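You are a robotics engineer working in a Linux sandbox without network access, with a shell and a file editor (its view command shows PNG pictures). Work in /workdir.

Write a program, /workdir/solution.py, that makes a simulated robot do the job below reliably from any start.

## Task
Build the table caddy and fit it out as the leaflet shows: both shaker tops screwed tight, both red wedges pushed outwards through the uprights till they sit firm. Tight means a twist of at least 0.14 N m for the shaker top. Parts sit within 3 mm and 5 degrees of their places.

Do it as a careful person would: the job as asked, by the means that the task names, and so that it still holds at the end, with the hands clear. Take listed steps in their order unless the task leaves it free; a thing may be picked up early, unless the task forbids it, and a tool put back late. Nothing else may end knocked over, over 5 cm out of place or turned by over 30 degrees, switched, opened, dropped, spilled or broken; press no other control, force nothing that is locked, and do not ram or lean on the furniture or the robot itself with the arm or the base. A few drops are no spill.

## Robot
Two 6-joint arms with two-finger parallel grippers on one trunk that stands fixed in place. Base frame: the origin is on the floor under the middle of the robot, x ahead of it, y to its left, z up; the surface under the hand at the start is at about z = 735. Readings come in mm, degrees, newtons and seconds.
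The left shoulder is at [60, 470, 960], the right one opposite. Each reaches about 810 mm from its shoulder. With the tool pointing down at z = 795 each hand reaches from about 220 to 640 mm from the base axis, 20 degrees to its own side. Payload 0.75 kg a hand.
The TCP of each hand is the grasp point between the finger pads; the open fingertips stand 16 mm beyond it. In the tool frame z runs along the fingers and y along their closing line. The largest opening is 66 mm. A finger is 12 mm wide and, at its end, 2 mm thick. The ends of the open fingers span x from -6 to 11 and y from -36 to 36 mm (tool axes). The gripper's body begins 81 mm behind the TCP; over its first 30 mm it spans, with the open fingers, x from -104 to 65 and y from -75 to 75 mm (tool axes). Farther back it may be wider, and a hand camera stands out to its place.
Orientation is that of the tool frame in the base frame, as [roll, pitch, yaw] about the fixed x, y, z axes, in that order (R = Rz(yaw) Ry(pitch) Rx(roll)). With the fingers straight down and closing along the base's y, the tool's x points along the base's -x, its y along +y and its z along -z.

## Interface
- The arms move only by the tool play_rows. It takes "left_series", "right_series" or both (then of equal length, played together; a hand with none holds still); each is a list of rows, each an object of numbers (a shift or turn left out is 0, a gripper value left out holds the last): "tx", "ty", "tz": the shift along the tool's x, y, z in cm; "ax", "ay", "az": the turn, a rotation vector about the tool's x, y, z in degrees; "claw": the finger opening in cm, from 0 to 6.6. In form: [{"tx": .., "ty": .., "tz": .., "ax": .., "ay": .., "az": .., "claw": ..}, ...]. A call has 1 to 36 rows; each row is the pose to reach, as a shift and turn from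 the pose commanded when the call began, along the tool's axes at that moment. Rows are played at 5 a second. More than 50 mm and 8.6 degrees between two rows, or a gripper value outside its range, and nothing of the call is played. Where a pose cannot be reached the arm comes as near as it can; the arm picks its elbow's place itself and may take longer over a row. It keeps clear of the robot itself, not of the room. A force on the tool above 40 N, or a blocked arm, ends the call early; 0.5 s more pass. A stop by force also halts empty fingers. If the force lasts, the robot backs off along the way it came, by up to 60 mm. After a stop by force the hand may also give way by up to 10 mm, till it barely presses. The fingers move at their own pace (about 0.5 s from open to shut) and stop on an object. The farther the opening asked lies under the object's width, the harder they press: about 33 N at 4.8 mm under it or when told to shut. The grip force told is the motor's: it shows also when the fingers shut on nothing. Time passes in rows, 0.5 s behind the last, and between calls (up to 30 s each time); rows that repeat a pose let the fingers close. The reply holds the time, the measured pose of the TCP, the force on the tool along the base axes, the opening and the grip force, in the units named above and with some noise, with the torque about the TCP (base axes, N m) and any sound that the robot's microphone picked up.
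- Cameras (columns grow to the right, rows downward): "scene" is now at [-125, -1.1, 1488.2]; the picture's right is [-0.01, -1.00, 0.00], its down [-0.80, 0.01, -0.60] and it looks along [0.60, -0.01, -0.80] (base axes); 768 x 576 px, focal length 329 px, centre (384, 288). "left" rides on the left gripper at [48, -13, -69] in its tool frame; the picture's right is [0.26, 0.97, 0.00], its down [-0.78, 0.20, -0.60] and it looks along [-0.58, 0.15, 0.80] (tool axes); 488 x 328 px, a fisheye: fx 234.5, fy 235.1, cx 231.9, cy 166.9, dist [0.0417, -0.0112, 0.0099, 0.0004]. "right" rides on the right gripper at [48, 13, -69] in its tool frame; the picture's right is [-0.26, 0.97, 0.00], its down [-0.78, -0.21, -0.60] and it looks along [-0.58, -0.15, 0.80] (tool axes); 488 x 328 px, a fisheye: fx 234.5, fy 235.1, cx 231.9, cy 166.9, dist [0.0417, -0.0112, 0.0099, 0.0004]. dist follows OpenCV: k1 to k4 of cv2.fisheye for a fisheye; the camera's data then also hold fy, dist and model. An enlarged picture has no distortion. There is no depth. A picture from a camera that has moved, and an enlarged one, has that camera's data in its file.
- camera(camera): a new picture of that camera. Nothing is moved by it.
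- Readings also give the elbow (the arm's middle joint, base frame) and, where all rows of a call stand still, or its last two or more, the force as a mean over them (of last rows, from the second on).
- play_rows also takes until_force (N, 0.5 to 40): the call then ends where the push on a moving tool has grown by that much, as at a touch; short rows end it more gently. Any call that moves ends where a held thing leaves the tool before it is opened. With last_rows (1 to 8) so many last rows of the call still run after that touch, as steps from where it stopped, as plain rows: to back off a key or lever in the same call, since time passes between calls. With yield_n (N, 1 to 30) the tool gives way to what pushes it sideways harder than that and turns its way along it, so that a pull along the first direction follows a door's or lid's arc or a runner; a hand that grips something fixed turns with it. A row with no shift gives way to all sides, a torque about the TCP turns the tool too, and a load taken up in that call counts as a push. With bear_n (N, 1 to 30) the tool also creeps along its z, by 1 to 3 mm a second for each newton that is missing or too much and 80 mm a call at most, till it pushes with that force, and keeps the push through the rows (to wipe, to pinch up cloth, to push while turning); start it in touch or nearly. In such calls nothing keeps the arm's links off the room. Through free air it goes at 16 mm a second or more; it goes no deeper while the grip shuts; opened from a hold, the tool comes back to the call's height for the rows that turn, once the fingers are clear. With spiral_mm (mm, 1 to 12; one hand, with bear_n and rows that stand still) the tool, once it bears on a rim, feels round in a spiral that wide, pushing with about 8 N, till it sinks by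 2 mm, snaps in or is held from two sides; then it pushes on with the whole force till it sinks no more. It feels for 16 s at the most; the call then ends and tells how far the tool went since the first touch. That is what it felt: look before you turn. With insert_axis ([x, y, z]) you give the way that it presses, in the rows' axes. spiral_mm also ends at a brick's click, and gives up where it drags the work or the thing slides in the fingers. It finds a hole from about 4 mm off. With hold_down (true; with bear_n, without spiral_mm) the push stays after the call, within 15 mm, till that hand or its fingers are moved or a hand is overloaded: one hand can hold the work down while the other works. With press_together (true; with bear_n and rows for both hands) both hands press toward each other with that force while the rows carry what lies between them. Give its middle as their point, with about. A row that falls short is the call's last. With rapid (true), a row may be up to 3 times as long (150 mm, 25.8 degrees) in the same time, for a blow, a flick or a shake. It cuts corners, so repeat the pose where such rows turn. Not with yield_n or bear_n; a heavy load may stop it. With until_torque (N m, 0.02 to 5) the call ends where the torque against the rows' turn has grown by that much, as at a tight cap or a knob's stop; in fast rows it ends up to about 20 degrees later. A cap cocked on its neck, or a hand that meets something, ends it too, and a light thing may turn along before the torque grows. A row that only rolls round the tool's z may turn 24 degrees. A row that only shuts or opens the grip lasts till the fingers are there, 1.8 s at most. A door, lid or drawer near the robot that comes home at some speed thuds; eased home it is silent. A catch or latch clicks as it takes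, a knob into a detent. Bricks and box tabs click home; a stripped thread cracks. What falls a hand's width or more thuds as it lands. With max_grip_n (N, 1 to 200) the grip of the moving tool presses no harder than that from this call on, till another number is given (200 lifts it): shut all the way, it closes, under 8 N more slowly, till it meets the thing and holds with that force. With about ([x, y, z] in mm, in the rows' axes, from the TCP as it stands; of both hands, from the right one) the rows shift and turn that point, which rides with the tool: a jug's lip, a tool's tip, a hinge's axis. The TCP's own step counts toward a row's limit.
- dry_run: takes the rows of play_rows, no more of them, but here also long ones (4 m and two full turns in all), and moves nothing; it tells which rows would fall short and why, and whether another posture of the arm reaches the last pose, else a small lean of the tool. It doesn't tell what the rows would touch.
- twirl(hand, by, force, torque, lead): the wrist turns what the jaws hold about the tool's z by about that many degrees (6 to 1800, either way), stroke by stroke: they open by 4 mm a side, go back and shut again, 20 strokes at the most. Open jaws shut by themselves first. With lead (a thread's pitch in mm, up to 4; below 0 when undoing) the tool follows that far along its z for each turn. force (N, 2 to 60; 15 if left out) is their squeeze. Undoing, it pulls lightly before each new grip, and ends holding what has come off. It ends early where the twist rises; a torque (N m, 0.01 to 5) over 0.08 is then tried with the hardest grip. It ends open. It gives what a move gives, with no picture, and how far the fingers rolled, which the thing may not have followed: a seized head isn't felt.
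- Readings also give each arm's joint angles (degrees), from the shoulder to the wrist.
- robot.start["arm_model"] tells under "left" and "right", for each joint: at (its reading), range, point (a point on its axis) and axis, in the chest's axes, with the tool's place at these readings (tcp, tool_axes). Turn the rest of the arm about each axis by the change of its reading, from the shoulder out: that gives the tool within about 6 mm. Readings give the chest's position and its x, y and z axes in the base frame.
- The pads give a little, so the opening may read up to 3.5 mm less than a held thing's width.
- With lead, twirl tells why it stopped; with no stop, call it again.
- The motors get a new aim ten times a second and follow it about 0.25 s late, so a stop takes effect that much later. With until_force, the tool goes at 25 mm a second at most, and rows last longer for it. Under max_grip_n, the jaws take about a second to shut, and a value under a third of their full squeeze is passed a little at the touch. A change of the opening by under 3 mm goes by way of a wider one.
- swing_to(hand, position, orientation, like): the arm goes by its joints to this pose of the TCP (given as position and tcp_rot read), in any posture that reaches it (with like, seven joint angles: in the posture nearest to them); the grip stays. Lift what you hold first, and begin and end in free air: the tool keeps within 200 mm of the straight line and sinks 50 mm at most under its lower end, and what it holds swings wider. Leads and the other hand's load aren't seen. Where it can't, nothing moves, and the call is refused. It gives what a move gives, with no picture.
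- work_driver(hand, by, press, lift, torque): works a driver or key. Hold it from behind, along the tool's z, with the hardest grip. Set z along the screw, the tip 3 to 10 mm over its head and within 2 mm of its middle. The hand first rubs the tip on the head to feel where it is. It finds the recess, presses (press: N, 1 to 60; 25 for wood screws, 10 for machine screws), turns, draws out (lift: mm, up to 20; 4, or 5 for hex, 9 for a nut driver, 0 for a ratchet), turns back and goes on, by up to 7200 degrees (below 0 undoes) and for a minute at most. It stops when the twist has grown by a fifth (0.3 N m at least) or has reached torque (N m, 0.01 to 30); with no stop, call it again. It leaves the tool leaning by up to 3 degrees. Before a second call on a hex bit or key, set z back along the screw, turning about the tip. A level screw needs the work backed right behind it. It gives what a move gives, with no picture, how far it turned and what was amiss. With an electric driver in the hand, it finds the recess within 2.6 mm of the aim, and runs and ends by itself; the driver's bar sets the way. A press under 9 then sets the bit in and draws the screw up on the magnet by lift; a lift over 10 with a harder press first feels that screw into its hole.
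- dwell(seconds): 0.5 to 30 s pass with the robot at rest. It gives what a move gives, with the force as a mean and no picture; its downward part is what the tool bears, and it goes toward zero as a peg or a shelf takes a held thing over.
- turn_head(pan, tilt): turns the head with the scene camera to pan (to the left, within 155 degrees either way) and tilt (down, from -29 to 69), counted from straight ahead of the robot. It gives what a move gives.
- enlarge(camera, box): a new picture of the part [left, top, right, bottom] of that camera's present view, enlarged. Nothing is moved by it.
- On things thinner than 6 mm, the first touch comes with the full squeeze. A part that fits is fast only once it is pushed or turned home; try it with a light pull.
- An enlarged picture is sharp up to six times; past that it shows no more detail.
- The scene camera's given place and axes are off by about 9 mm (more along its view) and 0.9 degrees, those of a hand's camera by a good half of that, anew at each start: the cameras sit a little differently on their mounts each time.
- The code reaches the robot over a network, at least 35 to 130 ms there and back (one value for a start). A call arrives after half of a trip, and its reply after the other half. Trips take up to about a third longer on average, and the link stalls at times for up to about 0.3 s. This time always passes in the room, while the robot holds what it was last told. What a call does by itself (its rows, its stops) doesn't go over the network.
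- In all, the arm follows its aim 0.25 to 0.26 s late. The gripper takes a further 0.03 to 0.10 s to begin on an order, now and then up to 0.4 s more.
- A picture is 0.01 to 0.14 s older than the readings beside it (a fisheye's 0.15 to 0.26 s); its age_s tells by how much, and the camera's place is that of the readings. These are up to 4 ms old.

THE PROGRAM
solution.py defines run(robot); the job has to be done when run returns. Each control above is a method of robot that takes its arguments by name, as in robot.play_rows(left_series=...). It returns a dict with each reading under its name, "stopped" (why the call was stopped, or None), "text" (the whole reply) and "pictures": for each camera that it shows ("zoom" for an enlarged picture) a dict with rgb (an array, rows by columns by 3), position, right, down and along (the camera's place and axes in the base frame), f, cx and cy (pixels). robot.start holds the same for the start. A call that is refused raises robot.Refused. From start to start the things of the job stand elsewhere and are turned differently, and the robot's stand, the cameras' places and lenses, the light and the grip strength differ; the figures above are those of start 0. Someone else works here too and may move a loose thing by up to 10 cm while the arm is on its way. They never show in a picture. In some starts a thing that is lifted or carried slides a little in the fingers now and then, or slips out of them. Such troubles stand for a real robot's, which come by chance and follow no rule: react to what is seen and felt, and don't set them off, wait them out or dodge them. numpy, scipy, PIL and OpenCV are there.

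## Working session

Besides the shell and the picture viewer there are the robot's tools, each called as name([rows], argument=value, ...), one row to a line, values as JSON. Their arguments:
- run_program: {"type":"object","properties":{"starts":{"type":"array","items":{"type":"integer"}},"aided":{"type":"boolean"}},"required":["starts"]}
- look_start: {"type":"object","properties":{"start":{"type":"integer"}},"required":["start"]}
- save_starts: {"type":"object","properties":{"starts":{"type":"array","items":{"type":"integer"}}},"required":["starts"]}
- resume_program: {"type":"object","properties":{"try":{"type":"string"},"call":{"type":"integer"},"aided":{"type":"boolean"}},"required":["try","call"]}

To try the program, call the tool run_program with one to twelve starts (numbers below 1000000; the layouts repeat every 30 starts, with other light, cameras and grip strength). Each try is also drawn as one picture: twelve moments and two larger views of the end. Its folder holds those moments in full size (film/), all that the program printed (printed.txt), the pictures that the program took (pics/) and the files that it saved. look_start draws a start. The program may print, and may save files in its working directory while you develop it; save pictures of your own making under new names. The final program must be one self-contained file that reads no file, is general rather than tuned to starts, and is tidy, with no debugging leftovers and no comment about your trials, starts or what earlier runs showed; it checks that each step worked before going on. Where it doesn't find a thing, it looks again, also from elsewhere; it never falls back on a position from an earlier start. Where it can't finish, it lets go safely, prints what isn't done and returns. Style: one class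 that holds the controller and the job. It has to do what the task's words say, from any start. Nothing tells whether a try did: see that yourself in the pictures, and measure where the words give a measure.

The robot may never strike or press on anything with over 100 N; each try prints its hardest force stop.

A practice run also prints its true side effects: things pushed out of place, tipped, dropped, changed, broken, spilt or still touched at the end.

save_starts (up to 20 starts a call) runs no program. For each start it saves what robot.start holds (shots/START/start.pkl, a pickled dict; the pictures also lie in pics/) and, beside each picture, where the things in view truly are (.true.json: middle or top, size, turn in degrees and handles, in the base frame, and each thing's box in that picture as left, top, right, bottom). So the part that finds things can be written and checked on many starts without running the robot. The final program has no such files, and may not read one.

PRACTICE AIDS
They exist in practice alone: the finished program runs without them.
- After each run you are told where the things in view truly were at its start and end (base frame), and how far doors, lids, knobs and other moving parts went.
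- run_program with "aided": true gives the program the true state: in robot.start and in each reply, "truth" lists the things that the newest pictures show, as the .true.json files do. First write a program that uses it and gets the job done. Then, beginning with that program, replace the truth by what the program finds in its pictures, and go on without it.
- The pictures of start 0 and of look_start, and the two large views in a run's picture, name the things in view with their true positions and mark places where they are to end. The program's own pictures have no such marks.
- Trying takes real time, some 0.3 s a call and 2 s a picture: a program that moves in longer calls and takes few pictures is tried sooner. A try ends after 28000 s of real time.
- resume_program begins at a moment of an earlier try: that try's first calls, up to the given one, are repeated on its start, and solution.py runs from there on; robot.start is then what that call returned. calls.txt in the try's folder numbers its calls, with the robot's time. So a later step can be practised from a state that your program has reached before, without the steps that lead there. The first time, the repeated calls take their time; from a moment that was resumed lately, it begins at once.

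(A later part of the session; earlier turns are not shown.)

```bash
cd /workdir && cat src/h_see.py
```

```text
    # ------------------------------------------------------------ seeing

    def eye(self, camera):
        return self.scene if camera == "scene" else self.tool(self.arms[camera]) @ self.arms[camera].mount

    def photograph(self, camera, point, radius):
        """An enlarged view of what lies within the radius round the point."""
        lens, ahead = self.lenses[camera], local(self.eye(camera), point)
        if camera == "scene":
            size = np.clip(2 * radius * lens.focal[1] / ahead[2], 96, lens.size[1]) * np.array([4 / 3, 1])
        else:
            size = np.clip(2 * np.arctan(radius / norm(ahead)) * lens.focal[1], 110, 320) * np.ones(2)
        middle = np.clip(project(lens, ahead), size / 2, lens.size - size / 2)
        reply = self.robot.enlarge(camera=camera, box=np.r_[middle - size / 2, middle + size / 2].tolist())
        view = make_view(reply["pictures"]["zoom"])
        view.camera, view.tint = camera, view.tint - self.grey.get(camera, 0)
        return view

    def tool_doubt(self, arm):
        slope = calibrated(arm.hand, arm.unknowns, arm.joints)[1]
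        return np.linalg.cholesky(slope @ arm.covariance @ slope.T + MODEL_NOISE)

    def measure(self, views, doubts, arm=None, wide=True):
        """Fits the things of the (thing, doubt) pairs, and the arm's tool, to the views.

        Nothing is changed. For each thing the result holds its pose, the number of its edge
        points in sight and the share of them that was found.
        """
        tools = {hand: frame(self.tool(other), self.tool_doubt(other) if other is arm else FIXED)
                 for hand, other in self.arms.items()}
        limbs = {hand: [(shape, frame(place, carrier=tools[hand])) for shape, place in self.arm_bodies(other)]
                 for hand, other in self.arms.items()}
        carriers = {id(other.load): tools[hand] for hand, other in self.arms.items()}
        wanted, frames, base = {id(thing): doubt for thing, doubt in doubts}, {}, None
        for thing in sorted(self.things + [thing for thing, _ in doubts], key=lambda thing: thing.kind is not BASE):
            if id(thing) not in frames:
                carrier = carriers.get(id(thing), base if thing.seat is not None else None)
                pivot = apply(carrier.start, FINGERTIP) if id(thing) in carriers else None if carrier else centre_of(thing)
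                frames[id(thing)] = thing.kind.shape, frame(thing.pose, wanted.get(id(thing), FIXED), pivot, carrier)
                base = frames[id(thing)][1] if thing.kind is BASE else base
        standing = [(shape, frame(place)) for shape, place in self.fixtures] + list(frames.values())
        sightings = []
        for view in views:
            blockers = standing + [limb for hand in limbs for limb in limbs[hand][:2 if hand == view.camera else None]]
            camera = frame(self.eye(view.camera), carrier=tools.get(view.camera))
            shown = [frames[key] for key in wanted] + (limbs[arm.hand][:2] if arm and view.camera == "scene" else [])
            sightings += [sighting(view, camera, shape, body, blockers) for shape, body in shown]
        result = fit(sightings, wide)
        result.sightings, result.tool, result.things = sightings, arm and tools[arm.hand], []
        for thing, _ in doubts:
            body = frames[id(thing)][1]
            own = [seen for seen in sightings if seen.body is body]
            count = sum(seen.count for seen in own)
            result.things.append(Record(thing=thing, pose=body.pose, count=count,
                                        match=sum(seen.match * seen.count for seen in own) / (count + 1e-9)))
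        return result

    def accept(self, result, arm=None):
        """Takes over a measurement, and lets it improve the arm's calibration."""
        for seen in result.things:
            seen.thing.pose = seen.pose
        if arm is not None:
            tool, whiten = result.tool, np.linalg.inv(result.tool.doubt)
            gained = whiten.T @ (np.linalg.inv(result.covariance[tool.columns, tool.columns]) - np.eye(6)) @ whiten
            arm.fixes.append((arm.joints, tool.pose, np.linalg.solve(np.eye(6) + gained @ MODEL_NOISE, gained)))
            arm.unknowns, arm.covariance = solve_calibration(arm.hand, arm.unknowns, arm.fixes)
            arm.trim = inverse(calibrated(arm.hand, arm.unknowns, arm.joints)[0]) @ tool.pose
            if arm.load is not None:
                arm.grip = inverse(tool.pose) @ arm.load.pose

    def all_of(self, kind):
        return [thing for thing in self.things if thing.kind is kind]

    def on_table(self, points, margin=0.0):
        return np.all(np.abs(local(self.table.pose, points)[..., :2]) < BENCH.shape.solids[0, 3:5] - margin, axis=-1)

    def set_grey(self, camera, views):
        """Takes the table's colour in these views as that camera's neutral."""
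        grid = np.array(list(itertools.product(range(330, 700, 12), range(-520, 520, 12), [TABLE])))
        eye, tints = self.eye(camera), []
        for view in views:
            pixels = project(view, local(eye, grid))
            u, v = pixels[in_picture(view, pixels)].astype(int).T
            bare = ~silhouettes(view, eye, self.bodies())[v, u] & (view.lab[v, u, 0] > 30)
            tints.append(view.tint[v, u][bare])
        tints = np.vstack(tints)
        grey = np.median(tints, axis=0)
        for _ in range(3):
            grey = np.median(tints[np.argsort(norm(tints - grey))[:len(tints) // 2]], axis=0)
        self.grey[camera] = self.grey.get(camera, 0) + grey
        for view in views:
            view.tint = view.tint - grey

    def overview(self):
        return [self.photograph("scene", [470, y, 770], 250) for y in (380, 0, -400)]

    def screens(self, height, *but):
        """All that reaches above that height and so may hide what lies there."""
        bodies = self.bodies(*but) + [body for arm in self.arms.values() for body in self.arm_bodies(arm)]
        return [(shape, place) for shape, place in bodies if apply(place, shape.corners)[:, 2].max() > height]

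    def convincing(self, view, seen, least):
        """Whether a fitted part has enough of its edges, and its colour, in the view."""
        kind = seen.thing.kind
        screens = self.screens(apply(seen.pose, kind.shape.centre)[2])
        return seen.match > least and seen.count > 25 and colour_share(view, self.eye(view.camera), kind, seen.pose, screens) > 0.4

    def bears(self, points, level):
        """Which of the points have something under them at that height over the table."""
        feet = np.c_[points[:, :2], np.full(len(points), TABLE + level), np.zeros(len(points))]
        return self.on_table(points, -20) & ((level == 0) | (np.abs(clearance(feet, self.bodies())) < 3))

    def detect(self, thing, views, rests, levels=(0,), least=0.62, leaning=0):
        """Takes for the missing part the likeliest one that the views show and a closer look confirms."""
        kind, candidates = thing.kind, []
        for view, level in itertools.product(views, (16, 0) if kind is PLATE else levels):
            eye = self.eye(view.camera)
            known = cv2.dilate(silhouettes(view, eye, self.screens(TABLE + level + 3)).astype(np.uint8), np.ones((3, 3))) > 0
            allowed = partial(self.bears, level=0 if kind is PLATE else level)
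            candidates += [(score, place, view.camera) for rest in rests
                           for score, place in propose(view, eye, kind, rest, known, TABLE + level, allowed)[:3]]
        tried = []
        for score, place, camera in sorted(candidates, key=lambda candidate: -candidate[0]):
            middle = apply(place, kind.shape.centre)
            if score < least or len(tried) > 2 or any(norm(middle - other) < 0.5 * kind.shape.radius for other in tried):
                continue
            tried.append(middle)
            view = self.photograph(camera, middle, kind.shape.radius + 12)
            rivals = [new_thing(kind, other) for rival, other, _ in candidates if rival > score - 0.2
                      and norm(apply(other, kind.shape.centre) - middle) < 0.5 * kind.shape.radius]
            doubts = [leaning_doubt(rival, self.eye(camera)[:3, 3], leaning) if leaning else loose_doubt(rival, 3)
                      for rival in rivals]
            best = max((self.measure([view], [pair]).things[0] for pair in zip(rivals, doubts)), key=lambda seen: seen.match)
            if self.convincing(view, best, 0.72):
                self.found(thing, best.pose)
                return True
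        return False

    def found(self, thing, place):
        thing.pose = place if thing.pose is None else nearest_turn(thing.kind, place, thing.pose)
        self.missing = [other for other in self.missing if other is not thing]
        self.things.append(thing)

    def lose(self, thing):
        self.things.remove(thing)
        self.missing.append(thing)
        thing.step, thing.seat, thing.fast = None, None, False

    def level_roughly(self):
        """Shifts and tilts the scene camera, and all that it has seen, so that this lies on the table."""
        pivot, rows, misses = self.table.pose[:3, 3], [], []
        for thing in self.things:
            corners = apply(thing.pose, thing.kind.shape.corners) - pivot
            rows.append(np.c_[np.ones(len(corners)), corners[:, 1], -corners[:, 0]])
            misses.append(thing.kind.shape.corners[:, 2] + first_level(thing) - TABLE - corners[:, 2])
        change = twisted(np.eye(4), np.r_[0, 0, np.linalg.lstsq(np.vstack(rows), np.hstack(misses), rcond=None)[0], 0], pivot)
        self.scene = change @ self.scene
        for thing in self.things:
            thing.pose = change @ thing.pose

    def level_finely(self, views, things):
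        """Fits the scene camera's height and tilt to things that lie flat."""
        camera = frame(self.scene, spread([0, 0, 2], [0.15, 0.15, 0]), self.table.pose[:3, 3])
        bodies = [(thing.kind.shape, frame(laid_flat(thing.pose, first_level(thing)), spread([4, 4, 0], [0, 0, 0.5])))
                  for thing in things]
        blockers = bodies + [(shape, frame(place)) for shape, place in self.screens(0, *self.things)]
        fit([sighting(view, camera, *body, blockers) for view in views for body in bodies])
        self.scene = camera.pose
        for thing, (_, body) in zip(things, bodies):
            thing.pose = body.pose

    def gather(self, views, kinds, leaning=0):
        """Finds the missing parts of these kinds that stand the right way up, the plainest first."""
        for least, kind in itertools.product((0.8, 0.62), kinds):
            for thing in [thing for thing in self.missing if thing.kind is kind]:
                if not self.detect(thing, views, kind.rests[:1], least=least, leaning=leaning):
                    break

    def survey(self):
        """Clears the view and finds the table and what stands on it."""
        for hand, arm in self.arms.items():
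            picture = self.robot.camera(camera=hand)["pictures"][hand]
            self.lenses[hand] = make_view(picture)
            arm.mount = inverse(forward(hand, arm.joints)[0]) @ camera_pose(picture)
        for arm in self.arms.values():
            self.swing(arm, self.solve(arm, PARKING[arm.hand]))
        self.things, self.missing = [], self.things + self.missing
        pan, tilt = next(self.head_turns)
        self.robot.turn_head(pan=pan, tilt=tilt)
        picture = self.robot.camera(camera="scene")["pictures"]["scene"]
        self.lenses["scene"], self.scene = make_view(picture), camera_pose(picture)
        views = self.overview()
        self.set_grey("scene", views)
        self.gather(views, (HOLDER, PLATE, BASE, RACK), leaning=1)
        if not self.things:
            raise RuntimeError("no part is in sight")
        self.level_roughly()
        closer = [self.photograph("scene", centre_of(thing), 140) for thing in self.things if thing.kind is not HOLDER]
        self.level_finely(views + closer, self.things)
        self.gather(views, (HOLDER, PLATE, BASE, SHAKER, POT, BAR, RACK))
        if not self.all_of(RACK):
            raise RuntimeError("the rack of the uprights is not in sight")
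        rack, = self.all_of(RACK)
        rack.pose = nearest_turn(RACK, laid_flat(rack.pose, TABLE), turn(Z, -90))
        self.table.pose = rack.pose @ turn(Z, 90) @ shift(40, 250, 0)
        for thing, socket in zip([thing for thing in self.missing if thing.kind is UPRIGHT], RACK_SOCKETS):
            self.found(thing, rack.pose @ socket)
        self.level_finely(views + closer, self.things + [self.table])
        self.gather(views, (HOLDER, SHAKER, POT, BAR, TOP, WEDGE))
        self.fixtures += [(BACK_OF_TABLE, self.table.pose)] + [(BATTENS, plate.pose) for plate in self.all_of(PLATE)]
        self.surveyed = True

    def viewpoints(self, arm, point, distances, margin=45):
        """Free tool poses, turned in all sorts of ways, from which the hand's camera sees the point."""
        count = 1500
        angles = self.random.uniform([-np.pi, 0, -np.pi], [np.pi, 0.75, np.pi], (count, 3))
        tools = np.tile(np.eye(4), (count, 1, 1))
        tools[:, :3, :3] = Rotation.from_euler("ZYZ", angles).as_matrix() @ DOWN[:3, :3]
        ahead = apply(arm.mount, np.outer(self.random.uniform(*distances, count), unit([0, -0.33, 1])))
        tools[:, :3, 3] = point - np.einsum("nij,nj->ni", tools[:, :3, :3], ahead)
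        eyes = (tools @ arm.mount)[:, :3, 3]
        tools = tools[(leeway(self.solve(arm, tools)) > 6) & (unit(eyes - point)[:, 2] > 0.6) & (tools[:, 2, 3] > TABLE + 110)]
        return tools[self.room(arm, self.solve(arm, tools), FULL_OPENING) > margin]

    def calibrate_mount(self, arm):
        """Finds the hand camera's true place from its view of the fingers."""
        camera, sightings = frame(arm.mount, spread(3.8, 0.35)), []
        for opening in (14, 40, FULL_OPENING):
            self.set_opening(arm, opening)
            view = self.photograph(arm.hand, apply(self.eye(arm.hand), [0, 0, 100]), 100)
            fingers = [(FINGERS[side], frame(shift(0, side * arm.width / 2, 0))) for side in FINGERS]
            sightings += [sighting(view, camera, *finger, fingers) for finger in fingers]
        fits = []
        for trial in range(12):
            camera.start = twisted(arm.mount, camera.doubt @ self.random.standard_normal(6) * min(trial, 1))
            fits.append((fit(sightings).match, camera.pose))
            if fits[-1][0] > 0.85:
                break
        arm.mount = max(fits, key=lambda pair: pair[0])[1]

    def calibrate(self, arm):
        """Looks at the boards from the postures that tell most about the arm's errors."""
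        marks = [thing for thing in self.things if thing.kind in (BASE, PLATE, RACK)]
        tools = np.vstack([self.viewpoints(arm, centre_of(mark), (230, 400))[:150] for mark in marks])
        slopes = np.array([calibrated(arm.hand, arm.unknowns, joints)[1] for joints in self.solve(arm, tools)])
        unused = np.ones(len(tools), bool)
        for attempt in range(16):
            gain = np.linalg.slogdet(slopes @ arm.covariance @ slopes.swapaxes(1, 2) + MODEL_NOISE)[1]
            best = np.argmax(np.where(unused & (leeway(self.solve(arm, tools)) > 0), gain, -np.inf))
            unused &= norm(tools[:, :3, 3] - tools[best, :3, 3]) > 40
            self.travel(arm, tools[best], margin=40)
            if attempt == 0 and not arm.fixes:
                self.calibrate_mount(arm)
            view = self.photograph(arm.hand, apply(self.eye(arm.hand), [0, -30, 100]), 75)
            result = self.measure([view], [(thing, FIXED) for thing in self.things], arm)
            if result.match > 0.62 and result.count > 200:
                self.accept(result, arm)
                if arm.hand not in self.grey:
                    self.set_grey(arm.hand, [view])
            if len(arm.fixes) == FIXES:
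                self.park(arm)
                return
        raise RuntimeError(f"the {arm.hand} arm could not be calibrated")

    # ------------------------------------------------------------ keeping track

    def views_of(self, point, radius, arm=None):
        return [self.photograph(camera, point, radius) for camera in ["scene"] + ([arm.hand] if arm else [])]

    def caddy_doubts(self, near):
        """Doubts for the rest of the caddy, if a thing is near it. Its parts are expected near their seats."""
        if self.base in self.missing or norm((centre_of(near) - self.base.pose[:3, 3])[:2]) > 160:
            return []
        self.base.pose = laid_flat(self.base.pose, TABLE)
        seated = [thing for thing in self.things if thing.seat is not None and thing is not near]
        for thing in seated:
            thing.pose = twisted(thing.pose, twist_between(thing.pose, self.base.pose @ thing.seat) * SEAT_PULL)
        return ([(self.base, loose_doubt(self.base, 1.5))] * (near is not self.base)
                + [(thing, spread([0.6, 0.6, 0.25], 0.4)) for thing in seated])

    def sight(self, thing, arm=None, mm=3.0):
        """Measures a standing part anew; tells whether it is still about where it was."""
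        views = self.views_of(centre_of(thing), thing.kind.shape.radius + (45 if arm else 15), arm)
        for doubt in (mm, 3 * mm):
            result = self.measure(views, [(thing, loose_doubt(thing, doubt)), *self.caddy_doubts(thing)], arm)
            if result.things[0].match > 0.7 and result.things[0].count > 20:
                self.accept(result, arm)
                return True
        return False

    def sight_load(self, arm):
        """Measures how the held part sits in the fingers, in which it may have slid."""
        views = self.views_of(centre_of(arm.load), arm.load.kind.shape.radius + 50, arm)
        doubt = np.kron(np.eye(2), self.tool(arm)[:3, :3]) @ IN_HAND
        others, results = self.caddy_doubts(arm.load), []
        for wider in (1, 3, 7):
            results.append(self.measure(views, [(arm.load, doubt * wider ** SLIDING), *others], arm))
            if results[-1].things[0].match > 0.8:
                break
        result = max(results, key=lambda result: result.things[0].match)
        if result.things[0].match < 0.52 or arm.width < arm.plan.width / 2:
            raise RuntimeError(f"the {arm.load.kind.name} is not seen in the fingers")
        self.accept(result, arm)

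    def review(self):
        """Checks that the loose parts are still where they were, and looks for those that are not."""
        views = self.overview()
        for thing in [thing for thing in self.things if thing.seat is None and thing.kind is not RACK]:
            seen = self.measure(views, [(thing, loose_doubt(thing, 1))], wide=False).things[0]
            if seen.count > 20 and seen.match < 0.6:
                self.park(*self.arms.values())
                if not self.sight(thing):
                    self.lose(thing)
        if self.missing:
            self.park(*self.arms.values())
            views = self.overview()
        for thing in sorted(self.missing, key=lambda thing: -thing.kind.shape.radius):
            if not self.detect(thing, views, thing.kind.rests[:1]) and thing.pose is not None:
                self.find(thing, views)

    def guess(self, thing):
        """Looks for a missing part straight under where it was last, where it may hang or lean."""
        view = self.photograph("scene", centre_of(thing) - 40 * Z, thing.kind.shape.radius + 70)
        lowest = apply(thing.pose, thing.kind.shape.corners)[:, 2].min()
        guesses = [new_thing(thing.kind, shift(0, 0, -fall) @ thing.pose) for fall in np.arange(0, lowest - TABLE + 12, 12)]
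        best = max((self.measure([view], [(guess, loose_doubt(guess, 8))]).things[0] for guess in guesses),
                   key=lambda seen: seen.match * min(seen.count, 40))
        if self.convincing(view, best, 0.8):
            self.found(thing, best.pose)
        return thing not in self.missing

    def find(self, thing, views):
        """Looks for a missing part however it lies, and then with the hands where the head can't see."""
        def shown_by(views):
            return any(self.detect(thing, views, thing.kind.rests, LEVELS, least, leaning) for least, leaning in ((0.62, 0), (0.5, 8)))

        if shown_by(views) or thing.pose is not None and self.guess(thing):
            return True
        grid = apply(self.table.pose, list(itertools.product(range(-345, 150, 30), range(-630, 640, 30), [12])))
        grid = grid[clearance(np.c_[grid, np.zeros(len(grid))], self.bodies()) > 5]
        odds = 0.1 + ~in_sight(grid, self.scene[:3, 3], self.bodies())
        if thing.pose is not None:
            odds *= 1 + 8 * np.exp(-(norm(grid - centre_of(thing)) / 200) ** 2)
        near = norm(grid[:, None] - grid) < 90
        for _ in range(8):
            best = np.argmax(near @ odds)
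            arm = self.arms["left" if grid[best, 1] > 0 else "right"]
            self.park(self.other(arm))
            tools = self.viewpoints(arm, grid[best], (220, 380))[:40]
            shown = [near[best] & in_sight(grid, (tool @ arm.mount)[:3, 3], self.bodies()) for tool in tools]
            odds[near[best]] *= 0.4
            if shown:
                choice = np.argmax(np.dot(shown, odds))
                odds[shown[choice]] *= 0.2
                self.travel(arm, tools[choice], FULL_OPENING, 40)
                if shown_by([self.photograph(arm.hand, grid[best], 140)]):
                    break
        self.park(*self.arms.values())
        return thing not in self.missing
```

```bash
cd /workdir && cat src/j_job.py src/z_run.py
```

```text
    # ------------------------------------------------------------ the base

    def ways_to(self, station):
        """Ways along which the base can slide there, clear of all that has to stay."""
        stay = self.fixtures + [(thing.kind.shape, thing.pose) for thing in self.things if thing.kind in (PLATE, RACK)]
        shares = np.linspace(0, 1, 9)
        for start in sorted(self.base.pose @ BASE.turns, key=lambda start: gap(start, station)[1]):
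            twist = twist_between(start, station)
            for late, bow in itertools.product((1, 2.5, 0.4), (0, 30, -30, 60, -60)):
                way = np.array([shift(0, bow * np.sin(np.pi * share), 0)
                                @ twisted(start, twist * share ** np.repeat([max(1 / late, 1), max(late, 1)], 3))
                                for share in shares])
                room = clearance(carried(way, BASE.beads), stay).min(1)
                if room[-1] < 12:
                    return
                if room.min() > min(10, room[0] - 1):
                    yield way

    def workable(self, station):
        """Whether the arms can bring the plate to a base that stands there, and tighten both tops."""
        plate, = self.all_of(PLATE)
        if not self.best_plan(plate, self.options(plate, plate.pose), station, self.seat_options(plate, STEPS[2], station)):
            return False
        for step in [step for step in STEPS if step.kind is SHAKER]:
            others = [(other.kind.shape, station @ other.seat) for other in STEPS
                      if other.kind not in (BAR, WEDGE) and norm(other.seat[:2, 3] - step.seat[:2, 3]) > 1]
            if not self.pair_of_holds(station @ step.seat, others + self.fixtures, 15):
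                return False
        return True

    def choose_station(self):
        """A way for the base to where the arms best reach its seats, with the round holes to the robot."""
        left, right = (apply(calibrated_frames(hand, arm.unknowns)[1], shoulder(hand)) for hand, arm in self.arms.items())
        chest = planar([*(left + right)[:2] / 2, TABLE, np.arctan2(right[0] - left[0], left[1] - right[1])])
        states = np.array(list(itertools.product(range(335, 400, 12), range(-200, 200, 10), [0], np.radians(range(-100, -65, 10)))))
        stations, costs = chest @ planar(states), ((states[:, 0] - 370) / 25) ** 2
        for step in STEPS:
            beyond = stretch((stations @ step.seat @ step.kind.grasps.holds[0])[:, :3] @ [*FINGERTIP, 1])
            own = int(step.kind not in (PLATE, HOLDER))
            costs += (np.minimum(beyond[own], beyond[1 - own] + 120) / 60) ** 2 * (4 if step.kind is PLATE else 1)
        stations = stations[np.argsort(costs)]
        for station in stations[self.on_table(carried(stations, BASE.beads)[..., :3], 4).all(1)]:
            way = next(self.ways_to(station), None)
            if way is not None and self.workable(station):
                return way
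        return None

    def shift_plate(self):
        """Moves the plate to the left as far as its battens bear it, to make room for the base."""
        plate, = self.all_of(PLATE)
        place = next((place for shape, place in self.fixtures if shape is BATTENS), plate.pose) @ shift(-28, 0, 0)
        plan = self.best_plan(plate, self.options(plate, plate.pose), place, self.options(plate, place))
        if plan is None or alike(PLATE, plate.pose, place, 4, 3):
            raise RuntimeError("there is no place to build the caddy")
        self.pick(plate, plan)
        self.set_down(plan.arm, place)

    def hinders(self, thing):
        """Whether a part that can be grasped now is in the caddy's way, or would be hemmed in when its turn comes."""
        room = clearance(carried(thing.pose[None], thing.kind.beads), self.reserved, 200).min()
        cost = self.options(thing, thing.pose).min() if room < 200 else np.inf
        built = list(itertools.takewhile(lambda body: body[0] is not thing.kind.shape, self.reserved))
        return np.isfinite(cost) and (room < 18 or self.options(thing, thing.pose, more=built).min() > cost + 5)

    def make_room(self, way):
        """Keeps free the base's way and the caddy's place at its end."""
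        self.reserved = [(BASE.shape, place) for place in way] + [(step.kind.shape, way[-1] @ step.seat) for step in STEPS]
        for _ in range(10):
            hindering = [thing for thing in self.things if thing.kind not in (BASE, PLATE, RACK, UPRIGHT)
                         and apply(thing.pose, thing.kind.shape.corners)[:, 2].min() < TABLE + 8 and self.hinders(thing)]
            if not hindering:
                return
            thing = min(hindering, key=lambda thing: self.options(thing, thing.pose).min())
            self.set_aside(thing, self.options(thing, shift(0, 0, 260) @ way[-1], 0))
            self.review()

    def drag(self, way):
        """Slides the base along the way as far as one grasp can take it, best by the end that has farther to go."""
        costs = np.cumsum([self.options(self.base, place, 0) for place in way], 0)
        tools = way[:, None, None] @ BASE.turns @ BASE.grasps.holds[:, None]
        joints = np.stack([self.solve(arm, tools) for arm in self.arms.values()], 1)
        costs[1:][np.maximum.accumulate(np.abs(np.diff(joints, axis=0)).max(-1)) > 1] = np.inf
        count = np.isfinite(costs).any((1, 2, 3)).sum()
        if count < 2:
            raise RuntimeError("the base can't be grasped")
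        costs = costs[count - 1] / count - norm((tools[count - 1] - tools[0])[..., :3, 3]) / 4
        side, which, twin = np.unravel_index(costs.argmin(), costs.shape)
        plan = self.new_plan(self.base, side, BASE.grasps, which, twin)
        arm = plan.arm
        self.take_hold(self.base, plan)
        path = self.solve(arm, way[:count] @ plan.turn @ inverse(arm.grip))
        self.drive(arm, self.paced(arm, path, 8), free=False)
        # The soft arm trails the dragged base: make up for that, then take the strain off.
        self.drive(arm, np.linspace(path[-1], 2 * path[-1] - arm.joints, 4), free=False)
        self.drive(arm, [arm.joints], free=False)
        self.release(arm)
        if not self.sight(self.base, arm, 8):
            raise RuntimeError("the base did not follow")

    def place_base(self):
        """Draws the base to where the arms can build on it."""
        self.review()
        for thing in list(self.missing):
            if not self.find(thing, self.overview()) and thing.kind in (BASE, PLATE, HOLDER, BAR):
                raise RuntimeError(f"the {thing.kind.name} is not to be found")
        while (way := self.choose_station()) is None:
            self.shift_plate()
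        self.make_room(way)
        for _ in range(6):
            misses = [norm(self.base.pose[:3, 3] - place[:3, 3]) + 2.5 * misfit(BASE, self.base.pose, place)[1] for place in way]
            here = min(np.argmin(misses), len(way) - 2)
            self.base.pose = nearest_turn(BASE, self.base.pose, way[here])
            if misses[-1] < 6 or misses[-1] < 20 and self.workable(self.base.pose):
                self.base_near = True
                return
            self.drag(np.array([self.base.pose, *way[here + 1:]]))
        raise RuntimeError("the base could not be drawn near")

    # ------------------------------------------------------------ building

    def occupant(self, step):
        return next((thing for thing in self.things if thing.step is step), None)

    def guides(self, step):
        """The built-in parts into or onto which that step's part goes."""
        things = [thing for thing in self.all_of(step.guide) if thing.seat is not None]
        return [thing for thing in things if thing.seat[0, 3] * step.seat[0, 3] >= 0]

    def in_line(self, step, seat, distance):
        """The pose so far before the seat that is in line with the guides as they were measured."""
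        goal, guides = self.base.pose @ seat @ shift(distance * step.way), self.guides(step)
        if not guides or step.guide is PLATE and distance < 5:
            return goal
        points = apply(goal, [guide.seat[0, 3] * (len(guides) - 1) * seat[0, :3] for guide in guides])
        moves = np.array([apply(guide.pose @ inverse(self.base.pose @ guide.seat), point) - point
                          for guide, point in zip(guides, points)]) * [1, 1, 0]
        spin = np.cross(points[-1] - points[0], moves[-1] - moves[0]) / (2 * POST) ** 2
        return twisted(goal, np.r_[moves.mean(0), spin])

    def short_of(self, thing, step):
        """How far a part is before its seat, and how far beside the way to it."""
        offset = local(self.base.pose @ step.seat, thing.pose[:3, 3])
        distance = offset @ unit(step.way)
        return distance, norm(offset - distance * unit(step.way))

    def entered(self, thing, step):
        distance, aside = self.short_of(thing, step)
        return (-12 < distance < max(step.entries[0] - 2, 3) and aside < 9
                and misfit(thing.kind, thing.pose, self.base.pose @ step.seat)[1] < 20)

    def fit_in(self, arm, step, seat):
        """Threads the load past each of its entries and on to its seat."""
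        thing, way = arm.load, -unit((self.base.pose @ seat)[:3, :3] @ step.way)

        def tool_at(distance):
            return self.in_line(step, seat, distance) @ inverse(arm.grip)

        def past(entry):
            return self.short_of(thing, step)[0] < max(entry - 3, step.stop + 5)

        for entry in step.entries:
            if entry != step.entries[0] and not past(entry + 12):
                self.ease(arm, tool_at(entry + 5), way)
            for _ in itertools.takewhile(lambda _: not past(entry), range(4)):
                self.settle(arm, tool_at(entry + 6), arm.grip[:3, 3], 1.5)
                self.sight_load(arm)
                self.settle(arm, tool_at(entry + 3), arm.grip[:3, 3])
                self.ease(arm, tool_at(max(entry - 9, step.stop)), way)
                self.sight_load(arm)
            if not past(entry):
                raise RuntimeError(f"the {step.name} does not go in")
        for _ in itertools.takewhile(lambda _: not past(0), range(3)):
            if step.guide is PLATE:
                self.ease(arm, tool_at(4), way)
                self.sight_load(arm)
                self.settle(arm, tool_at(2), arm.grip[:3, 3])
            self.ease(arm, tool_at(step.stop), way)
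            self.sight_load(arm)

    def choose(self, step):
        """A part for the step and how to grasp it; if need be, one is first laid out anew."""
        things, seat = [thing for thing in self.all_of(step.kind) if thing.step is None], self.base.pose @ step.seat
        sets = self.seat_options(things[0], step, self.base.pose)
        for _ in range(4):
            picks = [self.options(thing, thing.pose) for thing in things]
            plans = [(thing, self.best_plan(thing, pick, seat, sets)) for thing, pick in zip(things, picks)]
            if any(plan for _, plan in plans):
                return min([pair for pair in plans if pair[1]], key=lambda pair: pair[1].cost)
            self.set_aside(things[np.argmin([pick.min() for pick in picks])], sets)
        raise RuntimeError(f"no grasp brings the {step.name} to its place")

    def enrol(self, thing, step):
        """Counts a part as built in if it sits well; a wedge need only have entered."""
        slack = 0.3 * self.tries[step.name]
        seat = self.base.pose @ step.seat
        if (self.entered(thing, step) and self.short_of(thing, step)[1] < 3 + slack and lean(thing.pose) < 6
                if step.kind in (TOP, WEDGE) else alike(thing.kind, thing.pose, seat, 2.1 + slack, 3.3 + slack)):
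            thing.step, thing.seat = step, inverse(self.base.pose) @ nearest_turn(thing.kind, seat, thing.pose)
        return thing.step is step

    def install(self, step):
        """Puts in the step's part, or sets right one that has got stuck or sits askew."""
        self.review()
        self.make_room([self.base.pose])
        if all(thing.step for thing in self.all_of(step.kind)):
            if not self.find(next(thing for thing in self.missing if thing.kind is step.kind), self.overview()):
                raise RuntimeError(f"the {step.name} is not to be found")
        thing = next((thing for thing in self.all_of(step.kind) if thing.step is None and self.entered(thing, step)), None)
        if thing is None:
            thing, plan = self.choose(step)
            seat = inverse(self.base.pose) @ plan.place
            self.pick(thing, plan)
            self.travel(plan.arm, shift(0, 0, LIFT - 6) @ self.in_line(step, seat, step.entries[0] + 6) @ inverse(plan.arm.grip))
        elif self.sight(thing) and self.enrol(thing, step):
            return
        else:
            picks = self.options(thing, thing.pose, 5)
            plan = self.best_plan(thing, picks, thing.pose, picks + self.options(
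                thing, nearest_turn(thing.kind, self.base.pose @ step.seat, thing.pose), 5))
            if plan is None:
                raise RuntimeError(f"the {step.name} sits askew and can't be grasped")
            self.take_hold(thing, plan)
            seat = nearest_turn(thing.kind, step.seat, inverse(self.base.pose) @ thing.pose)
        self.sight_load(plan.arm)
        self.fit_in(plan.arm, step, seat)
        self.release(plan.arm)
        if not (self.sight(thing, plan.arm, 2) and self.enrol(thing, step)):
            raise RuntimeError(f"the {step.name} does not sit right")

    # ------------------------------------------------------------ screwing

    def holds_round(self, arm, point, tilts, sweep, obstacles):
        """Tool poses at that point of a round part from which the hand can sweep so many steps of 5 degrees."""
        tools = (shift(point) @ np.array([turn(Z, angle) for angle in range(0, 360, 5)])
                 @ np.array([DOWN @ turn(Y, tilt) @ shift(-FINGERTIP) for tilt in tilts])[:, None])
        joints = self.solve(arm, np.array([tools, tools @ shift(0, 0, -TOP.stand_off)]))
        good = (leeway(joints).min(0) > 0) & (np.abs(joints[0] - joints[1]).max(-1) < 0.8)
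        room = np.where(good, 5 + leeway(joints[0]), -99)
        for postures in joints[:, good]:
            fingers, rest = (clearance(beads, obstacles, 20).min(1) for beads in self.arm_beads(arm, postures, SCREW_OPENING))
            room[good] = np.min([room[good], fingers + 4, rest, trunk_room(arm.hand, postures) + 1], 0)
        room = np.min([np.roll(room, k, 1) for k in range(sweep + 1)], 0)
        room[np.abs(joints[0] - np.roll(joints[0], sweep, 1)).max(-1) > 0.15 * sweep + 0.1] = -99
        rows, columns = np.nonzero(room > 5)
        beads = [part for k in {0, sweep} for fingers, rest in [self.arm_beads(arm, joints[0][rows, columns - k], SCREW_OPENING)]
                 for part in (fingers[:, np.tile(FINGER_BEADS[:, 2] < -5, 2)], rest)]
        return Record(arm=arm, tools=tools[rows, columns], beads=np.concatenate(beads, 1),
                      merits=np.minimum(room[rows, columns], 13) - np.abs(tilts)[rows] / (12 if sweep else 40))

    def pair_of_holds(self, shaker, obstacles, least):
        """(arm, tool pose) for a hand on a shaker at that pose and for one on its top, at least so far apart."""
        best, obstacles = (-np.inf, None), obstacles + [(BENCH.shape, self.table.pose)]
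        for holder, turner in itertools.permutations(self.arms.values()):
            holds = self.holds_round(holder, shaker[:3, 3] + 53 * Z, [-70, -65, -60, -55, 50, 55, 60, 65, 70], 0, obstacles)
            turns = self.holds_round(turner, shaker[:3, 3] + (TOP_HOME + 12) * Z, [-40, -30, -20, 20, 30], 4, obstacles)
            flat = turns.beads.reshape(-1, 4)
            for tool, beads, merit in zip(holds.tools, holds.beads, holds.merits) if len(flat) else ():
                gaps = (cdist(flat[:, :3], beads[:, :3]) - flat[:, 3:] - beads[:, 3]).reshape(len(turns.tools), -1).min(1)
                merits = np.where(gaps > least, np.minimum(gaps, 18) + turns.merits + merit, -np.inf)
                if merits.max() > best[0]:
                    best = merits.max(), [(holder, tool), (turner, turns.tools[merits.argmax()])]
        return best[1]

    def clasp(self, thing, arm, tool):
        """Grasps a shaker or its top with the tool turned so, and returns the hold on its upright axis."""
        hold = shift(-thing.pose[:3, 3]) @ tool
        self.travel(arm, tool @ shift(0, 0, -TOP.stand_off), SCREW_OPENING)
        if not self.sight(thing, arm, 1):
            raise RuntimeError(f"the {thing.kind.name} is not where it was")
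        arm.plan = Record(opening=SCREW_OPENING, width=42, stand_off=TOP.stand_off)
        self.settle(arm, shift(thing.pose[:3, 3]) @ hold @ shift(0, 0, -19))
        self.settle(arm, shift(thing.pose[:3, 3]) @ hold)
        self.shut(arm)
        return hold

    def top_height(self, top, shaker, arm=None):
        """Measures how high a top is on its shaker."""
        if not self.sight(top, arm, 2):
            raise RuntimeError("the shaker top has come off")
        height = top.pose[2, 3] - shaker.pose[2, 3]
        top.seat[2, 3] = shaker.seat[2, 3] + height
        return height

    def run_down(self, top, shaker, height):
        """Screws a top down with one hand; pressing on it keeps the shaker from turning along."""
        obstacles = self.bodies(top, shaker) + [(BENCH.shape, self.table.pose)]
        holds = max((self.holds_round(arm, shaker.pose[:3, 3] + (TOP_HOME + 14) * Z, range(-30, 31, 10), STROKE // 5, obstacles)
                     for arm in self.arms.values()), key=lambda holds: holds.merits.max(initial=-99))
        if not len(holds.tools):
            raise RuntimeError("no hand can turn the shaker top")
        arm = holds.arm
        self.park(self.other(arm))
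        hold = self.clasp(top, arm, pose(holds.tools[holds.merits.argmax()], top.pose[:3, 3] + 12 * Z) @ shift(-FINGERTIP))
        angles = np.r_[0, 0, np.linspace(0, STROKE, 12), STROKE, STROKE]
        for stroke in range(int((height - TOP_HOME) / PITCH * 360 / STROKE) + 3):
            heights = np.maximum(height + 0.7 - (stroke * STROKE + angles) * PITCH / 360, TOP_HOME + 0.4)
            path = self.solve(arm, np.array([shift(shaker.pose[:3, 3] + z * Z) @ turn(Z, -angle) @ hold
                                             for z, angle in zip(heights, angles)]))
            if stroke:
                self.regrip(arm, path[2:-2])
            self.drive(arm, path, free=False, forces=np.outer([6, 12] + [16] * 12 + [9, 3], -Z))
        self.release(arm)
        top.pose = pose(top.pose, shaker.pose[:3, 3] + (TOP_HOME + 0.5) * Z)
        return self.top_height(top, shaker, arm)

    def regrip(self, arm, path):
        """Opens, goes back to the start of the stroke and shuts again."""
        self.set_opening(arm, SCREW_OPENING)
        self.drive(arm, path[::-1])
        self.settle(arm, self.tool(arm, path[0]), within=1.2)
        self.shut(arm)

    def tighten(self, top, shaker):
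        """Holds the shaker with one hand and turns the top with the other till it is tight in two strokes running."""
        pair = self.pair_of_holds(shaker.pose, self.bodies(top, shaker), 9)
        if not pair:
            raise RuntimeError("the hands can't hold the shaker and its top at once")
        (holder, tool), (turner, other_tool) = pair
        other_hold = shift(-shaker.pose[:3, 3] - TOP_HOME * Z) @ other_tool
        self.park(turner)
        self.clasp(shaker, holder, tool)
        hold = self.clasp(top, turner, shift(top.pose[:3, 3]) @ other_hold)
        path = self.solve(turner, shift(top.pose[:3, 3]) @ np.array([turn(Z, -angle) for angle in range(0, 21, 2)]) @ hold)
        tight = []
        while len(tight) < 8 and tight[-2:] != [True, True]:
            if tight:
                self.regrip(turner, path[::2])
            twists = []
            for joints in itertools.takewhile(lambda _: max(twists, default=0) < FULL_TWIST, path[1:]):
                self.drive(turner, [joints], free=False)
                twists.append((self.reply[f"{turner.hand}_ft_torque"][2] - self.reply[f"{holder.hand}_ft_torque"][2]) / 2)
            tight.append(twists[-1] >= FULL_TWIST or np.sort(twists)[-3] > TIGHT_TWIST)
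        self.release(turner)
        self.park(turner)
        self.release(holder)
        return self.top_height(top, shaker, holder) < TOP_HOME + 1.5 and all(tight[-2:])

    def screw(self, step):
        top, (shaker,) = self.occupant(step), self.guides(step)
        height = top.pose[2, 3] - shaker.pose[2, 3]
        for _ in range(3):
            height = self.run_down(top, shaker, height)
            if height < TOP_HOME + 1.2:
                top.fast = self.tighten(top, shaker)
                return

    # ------------------------------------------------------------ wedging

    def drive_wedge(self, step):
        """Squeezes the wedge's head towards the upright, a millimetre at a time, till the grip meets resistance."""
        wedge = self.occupant(step)
        seated = new_thing(WEDGE, self.in_line(step, step.seat, 0))
        costs = self.options(wedge, seated.pose, 0, grasps=SQUEEZES)
        plan = self.best_plan(wedge, costs, seated.pose, costs, SQUEEZES)
        if plan is None:
            raise RuntimeError(f"no hand can push the {step.name} home")
        arm = plan.arm
        self.park(self.other(arm))
        self.travel(arm, seated.pose @ plan.hold @ shift(0, 0, -plan.stand_off), plan.opening)
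        if not self.sight(wedge, arm, 2):
            raise RuntimeError(f"the {step.name} is not where it was")
        arm.plan, goal = plan, self.in_line(step, step.seat, 0) @ plan.hold
        short = max(self.short_of(wedge, step)[0], 0)
        wide = self.in_line(step, step.seat, short / 2) @ plan.hold
        self.settle(arm, wide @ shift(0, 0, -15))
        self.settle(arm, wide)
        self.glide(arm, goal, opening=plan.width + 8, free=False)
        for opening in plan.width + np.array([3, 1, 0, -1, -2, -3, -4]):
            self.set_opening(arm, opening)
            if opening < plan.width and self.reply[f"{arm.hand}_grasp_force"] > FIRM:
                break
        firm = self.reply[f"{arm.hand}_grasp_force"] > FIRM
        self.release(arm)
        wedge.fast = self.sight(wedge, arm, 2) and self.short_of(wedge, step)[0] < (1 if firm else -2)

    # ------------------------------------------------------------ the whole job

    def check_caddy(self):
        """Looks the caddy over with the arms away; what has left its seat counts as not built in."""
        if not (self.sight(self.base) or self.sight(self.base, mm=25)):
            raise RuntimeError("the caddy is not where it was")
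        for thing in [thing for thing in self.things if thing.seat is not None]:
            if not self.sight(thing, mm=1.5):
                self.lose(thing)
            elif not alike(thing.kind, thing.pose, self.base.pose @ thing.seat, 5, 6):
                thing.step, thing.seat, thing.fast = None, None, False

    def inspect(self):
        self.park(*self.arms.values())
        self.check_caddy()
        self.inspected = all(self.occupant(step) for step in STEPS)

    def duties(self):
        """What is still to do, in the leaflet's order, as (words, action) pairs."""
        if not self.surveyed:
            yield "finding the parts", self.survey
        for arm in self.arms.values():
            if len(arm.fixes) < FIXES:
                yield f"calibrating the {arm.hand} arm", partial(self.calibrate, arm)
        if not self.base_near:
            yield "drawing the base near", self.place_base
        for step in STEPS:
            thing = self.occupant(step)
            if thing is None:
                yield step.name, partial(self.install, step)
            if step.kind in (TOP, WEDGE) and not (thing and thing.fast):
                yield f"fastening the {step.name}", partial(self.screw if step.kind is TOP else self.drive_wedge, step)
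        if not self.inspected:
            yield "checking the caddy", self.inspect

    def let_go(self, arm):
        """Leaves the load where the caddy bears it or else where it came from, and draws back."""
        if arm.load is not None and arm.width < arm.plan.width / 2:
            arm.load = None
        thing = arm.load
        if thing not in (None, self.base) and not any(self.entered(thing, step) for step in STEPS if step.kind is thing.kind):
            self.set_down(arm, arm.plan.origin)
        elif arm.plan is not None:
            self.release(arm)

    def recover(self):
        """Frees and parks the hands after a trouble, and sees what has become of the caddy."""
        arms = sorted(self.arms.values(), key=lambda arm: -self.tool(arm)[2, 3])
        for _, arm in itertools.product(range(3), arms):
            with suppress(*self.troubles):
                self.let_go(arm)
                self.park(arm)
        if self.base_near:
            with suppress(*self.troubles):
                self.check_caddy()

    def work(self):
        while duty := next(self.duties(), None):
            words, action = duty
            self.tries[words] += 1
            if self.tries[words] > PATIENCE:
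                break
            try:
                action()
            except self.troubles as trouble:
                print(f"{words}: {trouble}")
                self.recover()
        left = [words for words, _ in self.duties()]
        print(f"Not done: {', '.join(left)}." if left else "The caddy is built and fitted out.")


def run(robot):
    Caddy(robot).work()
```

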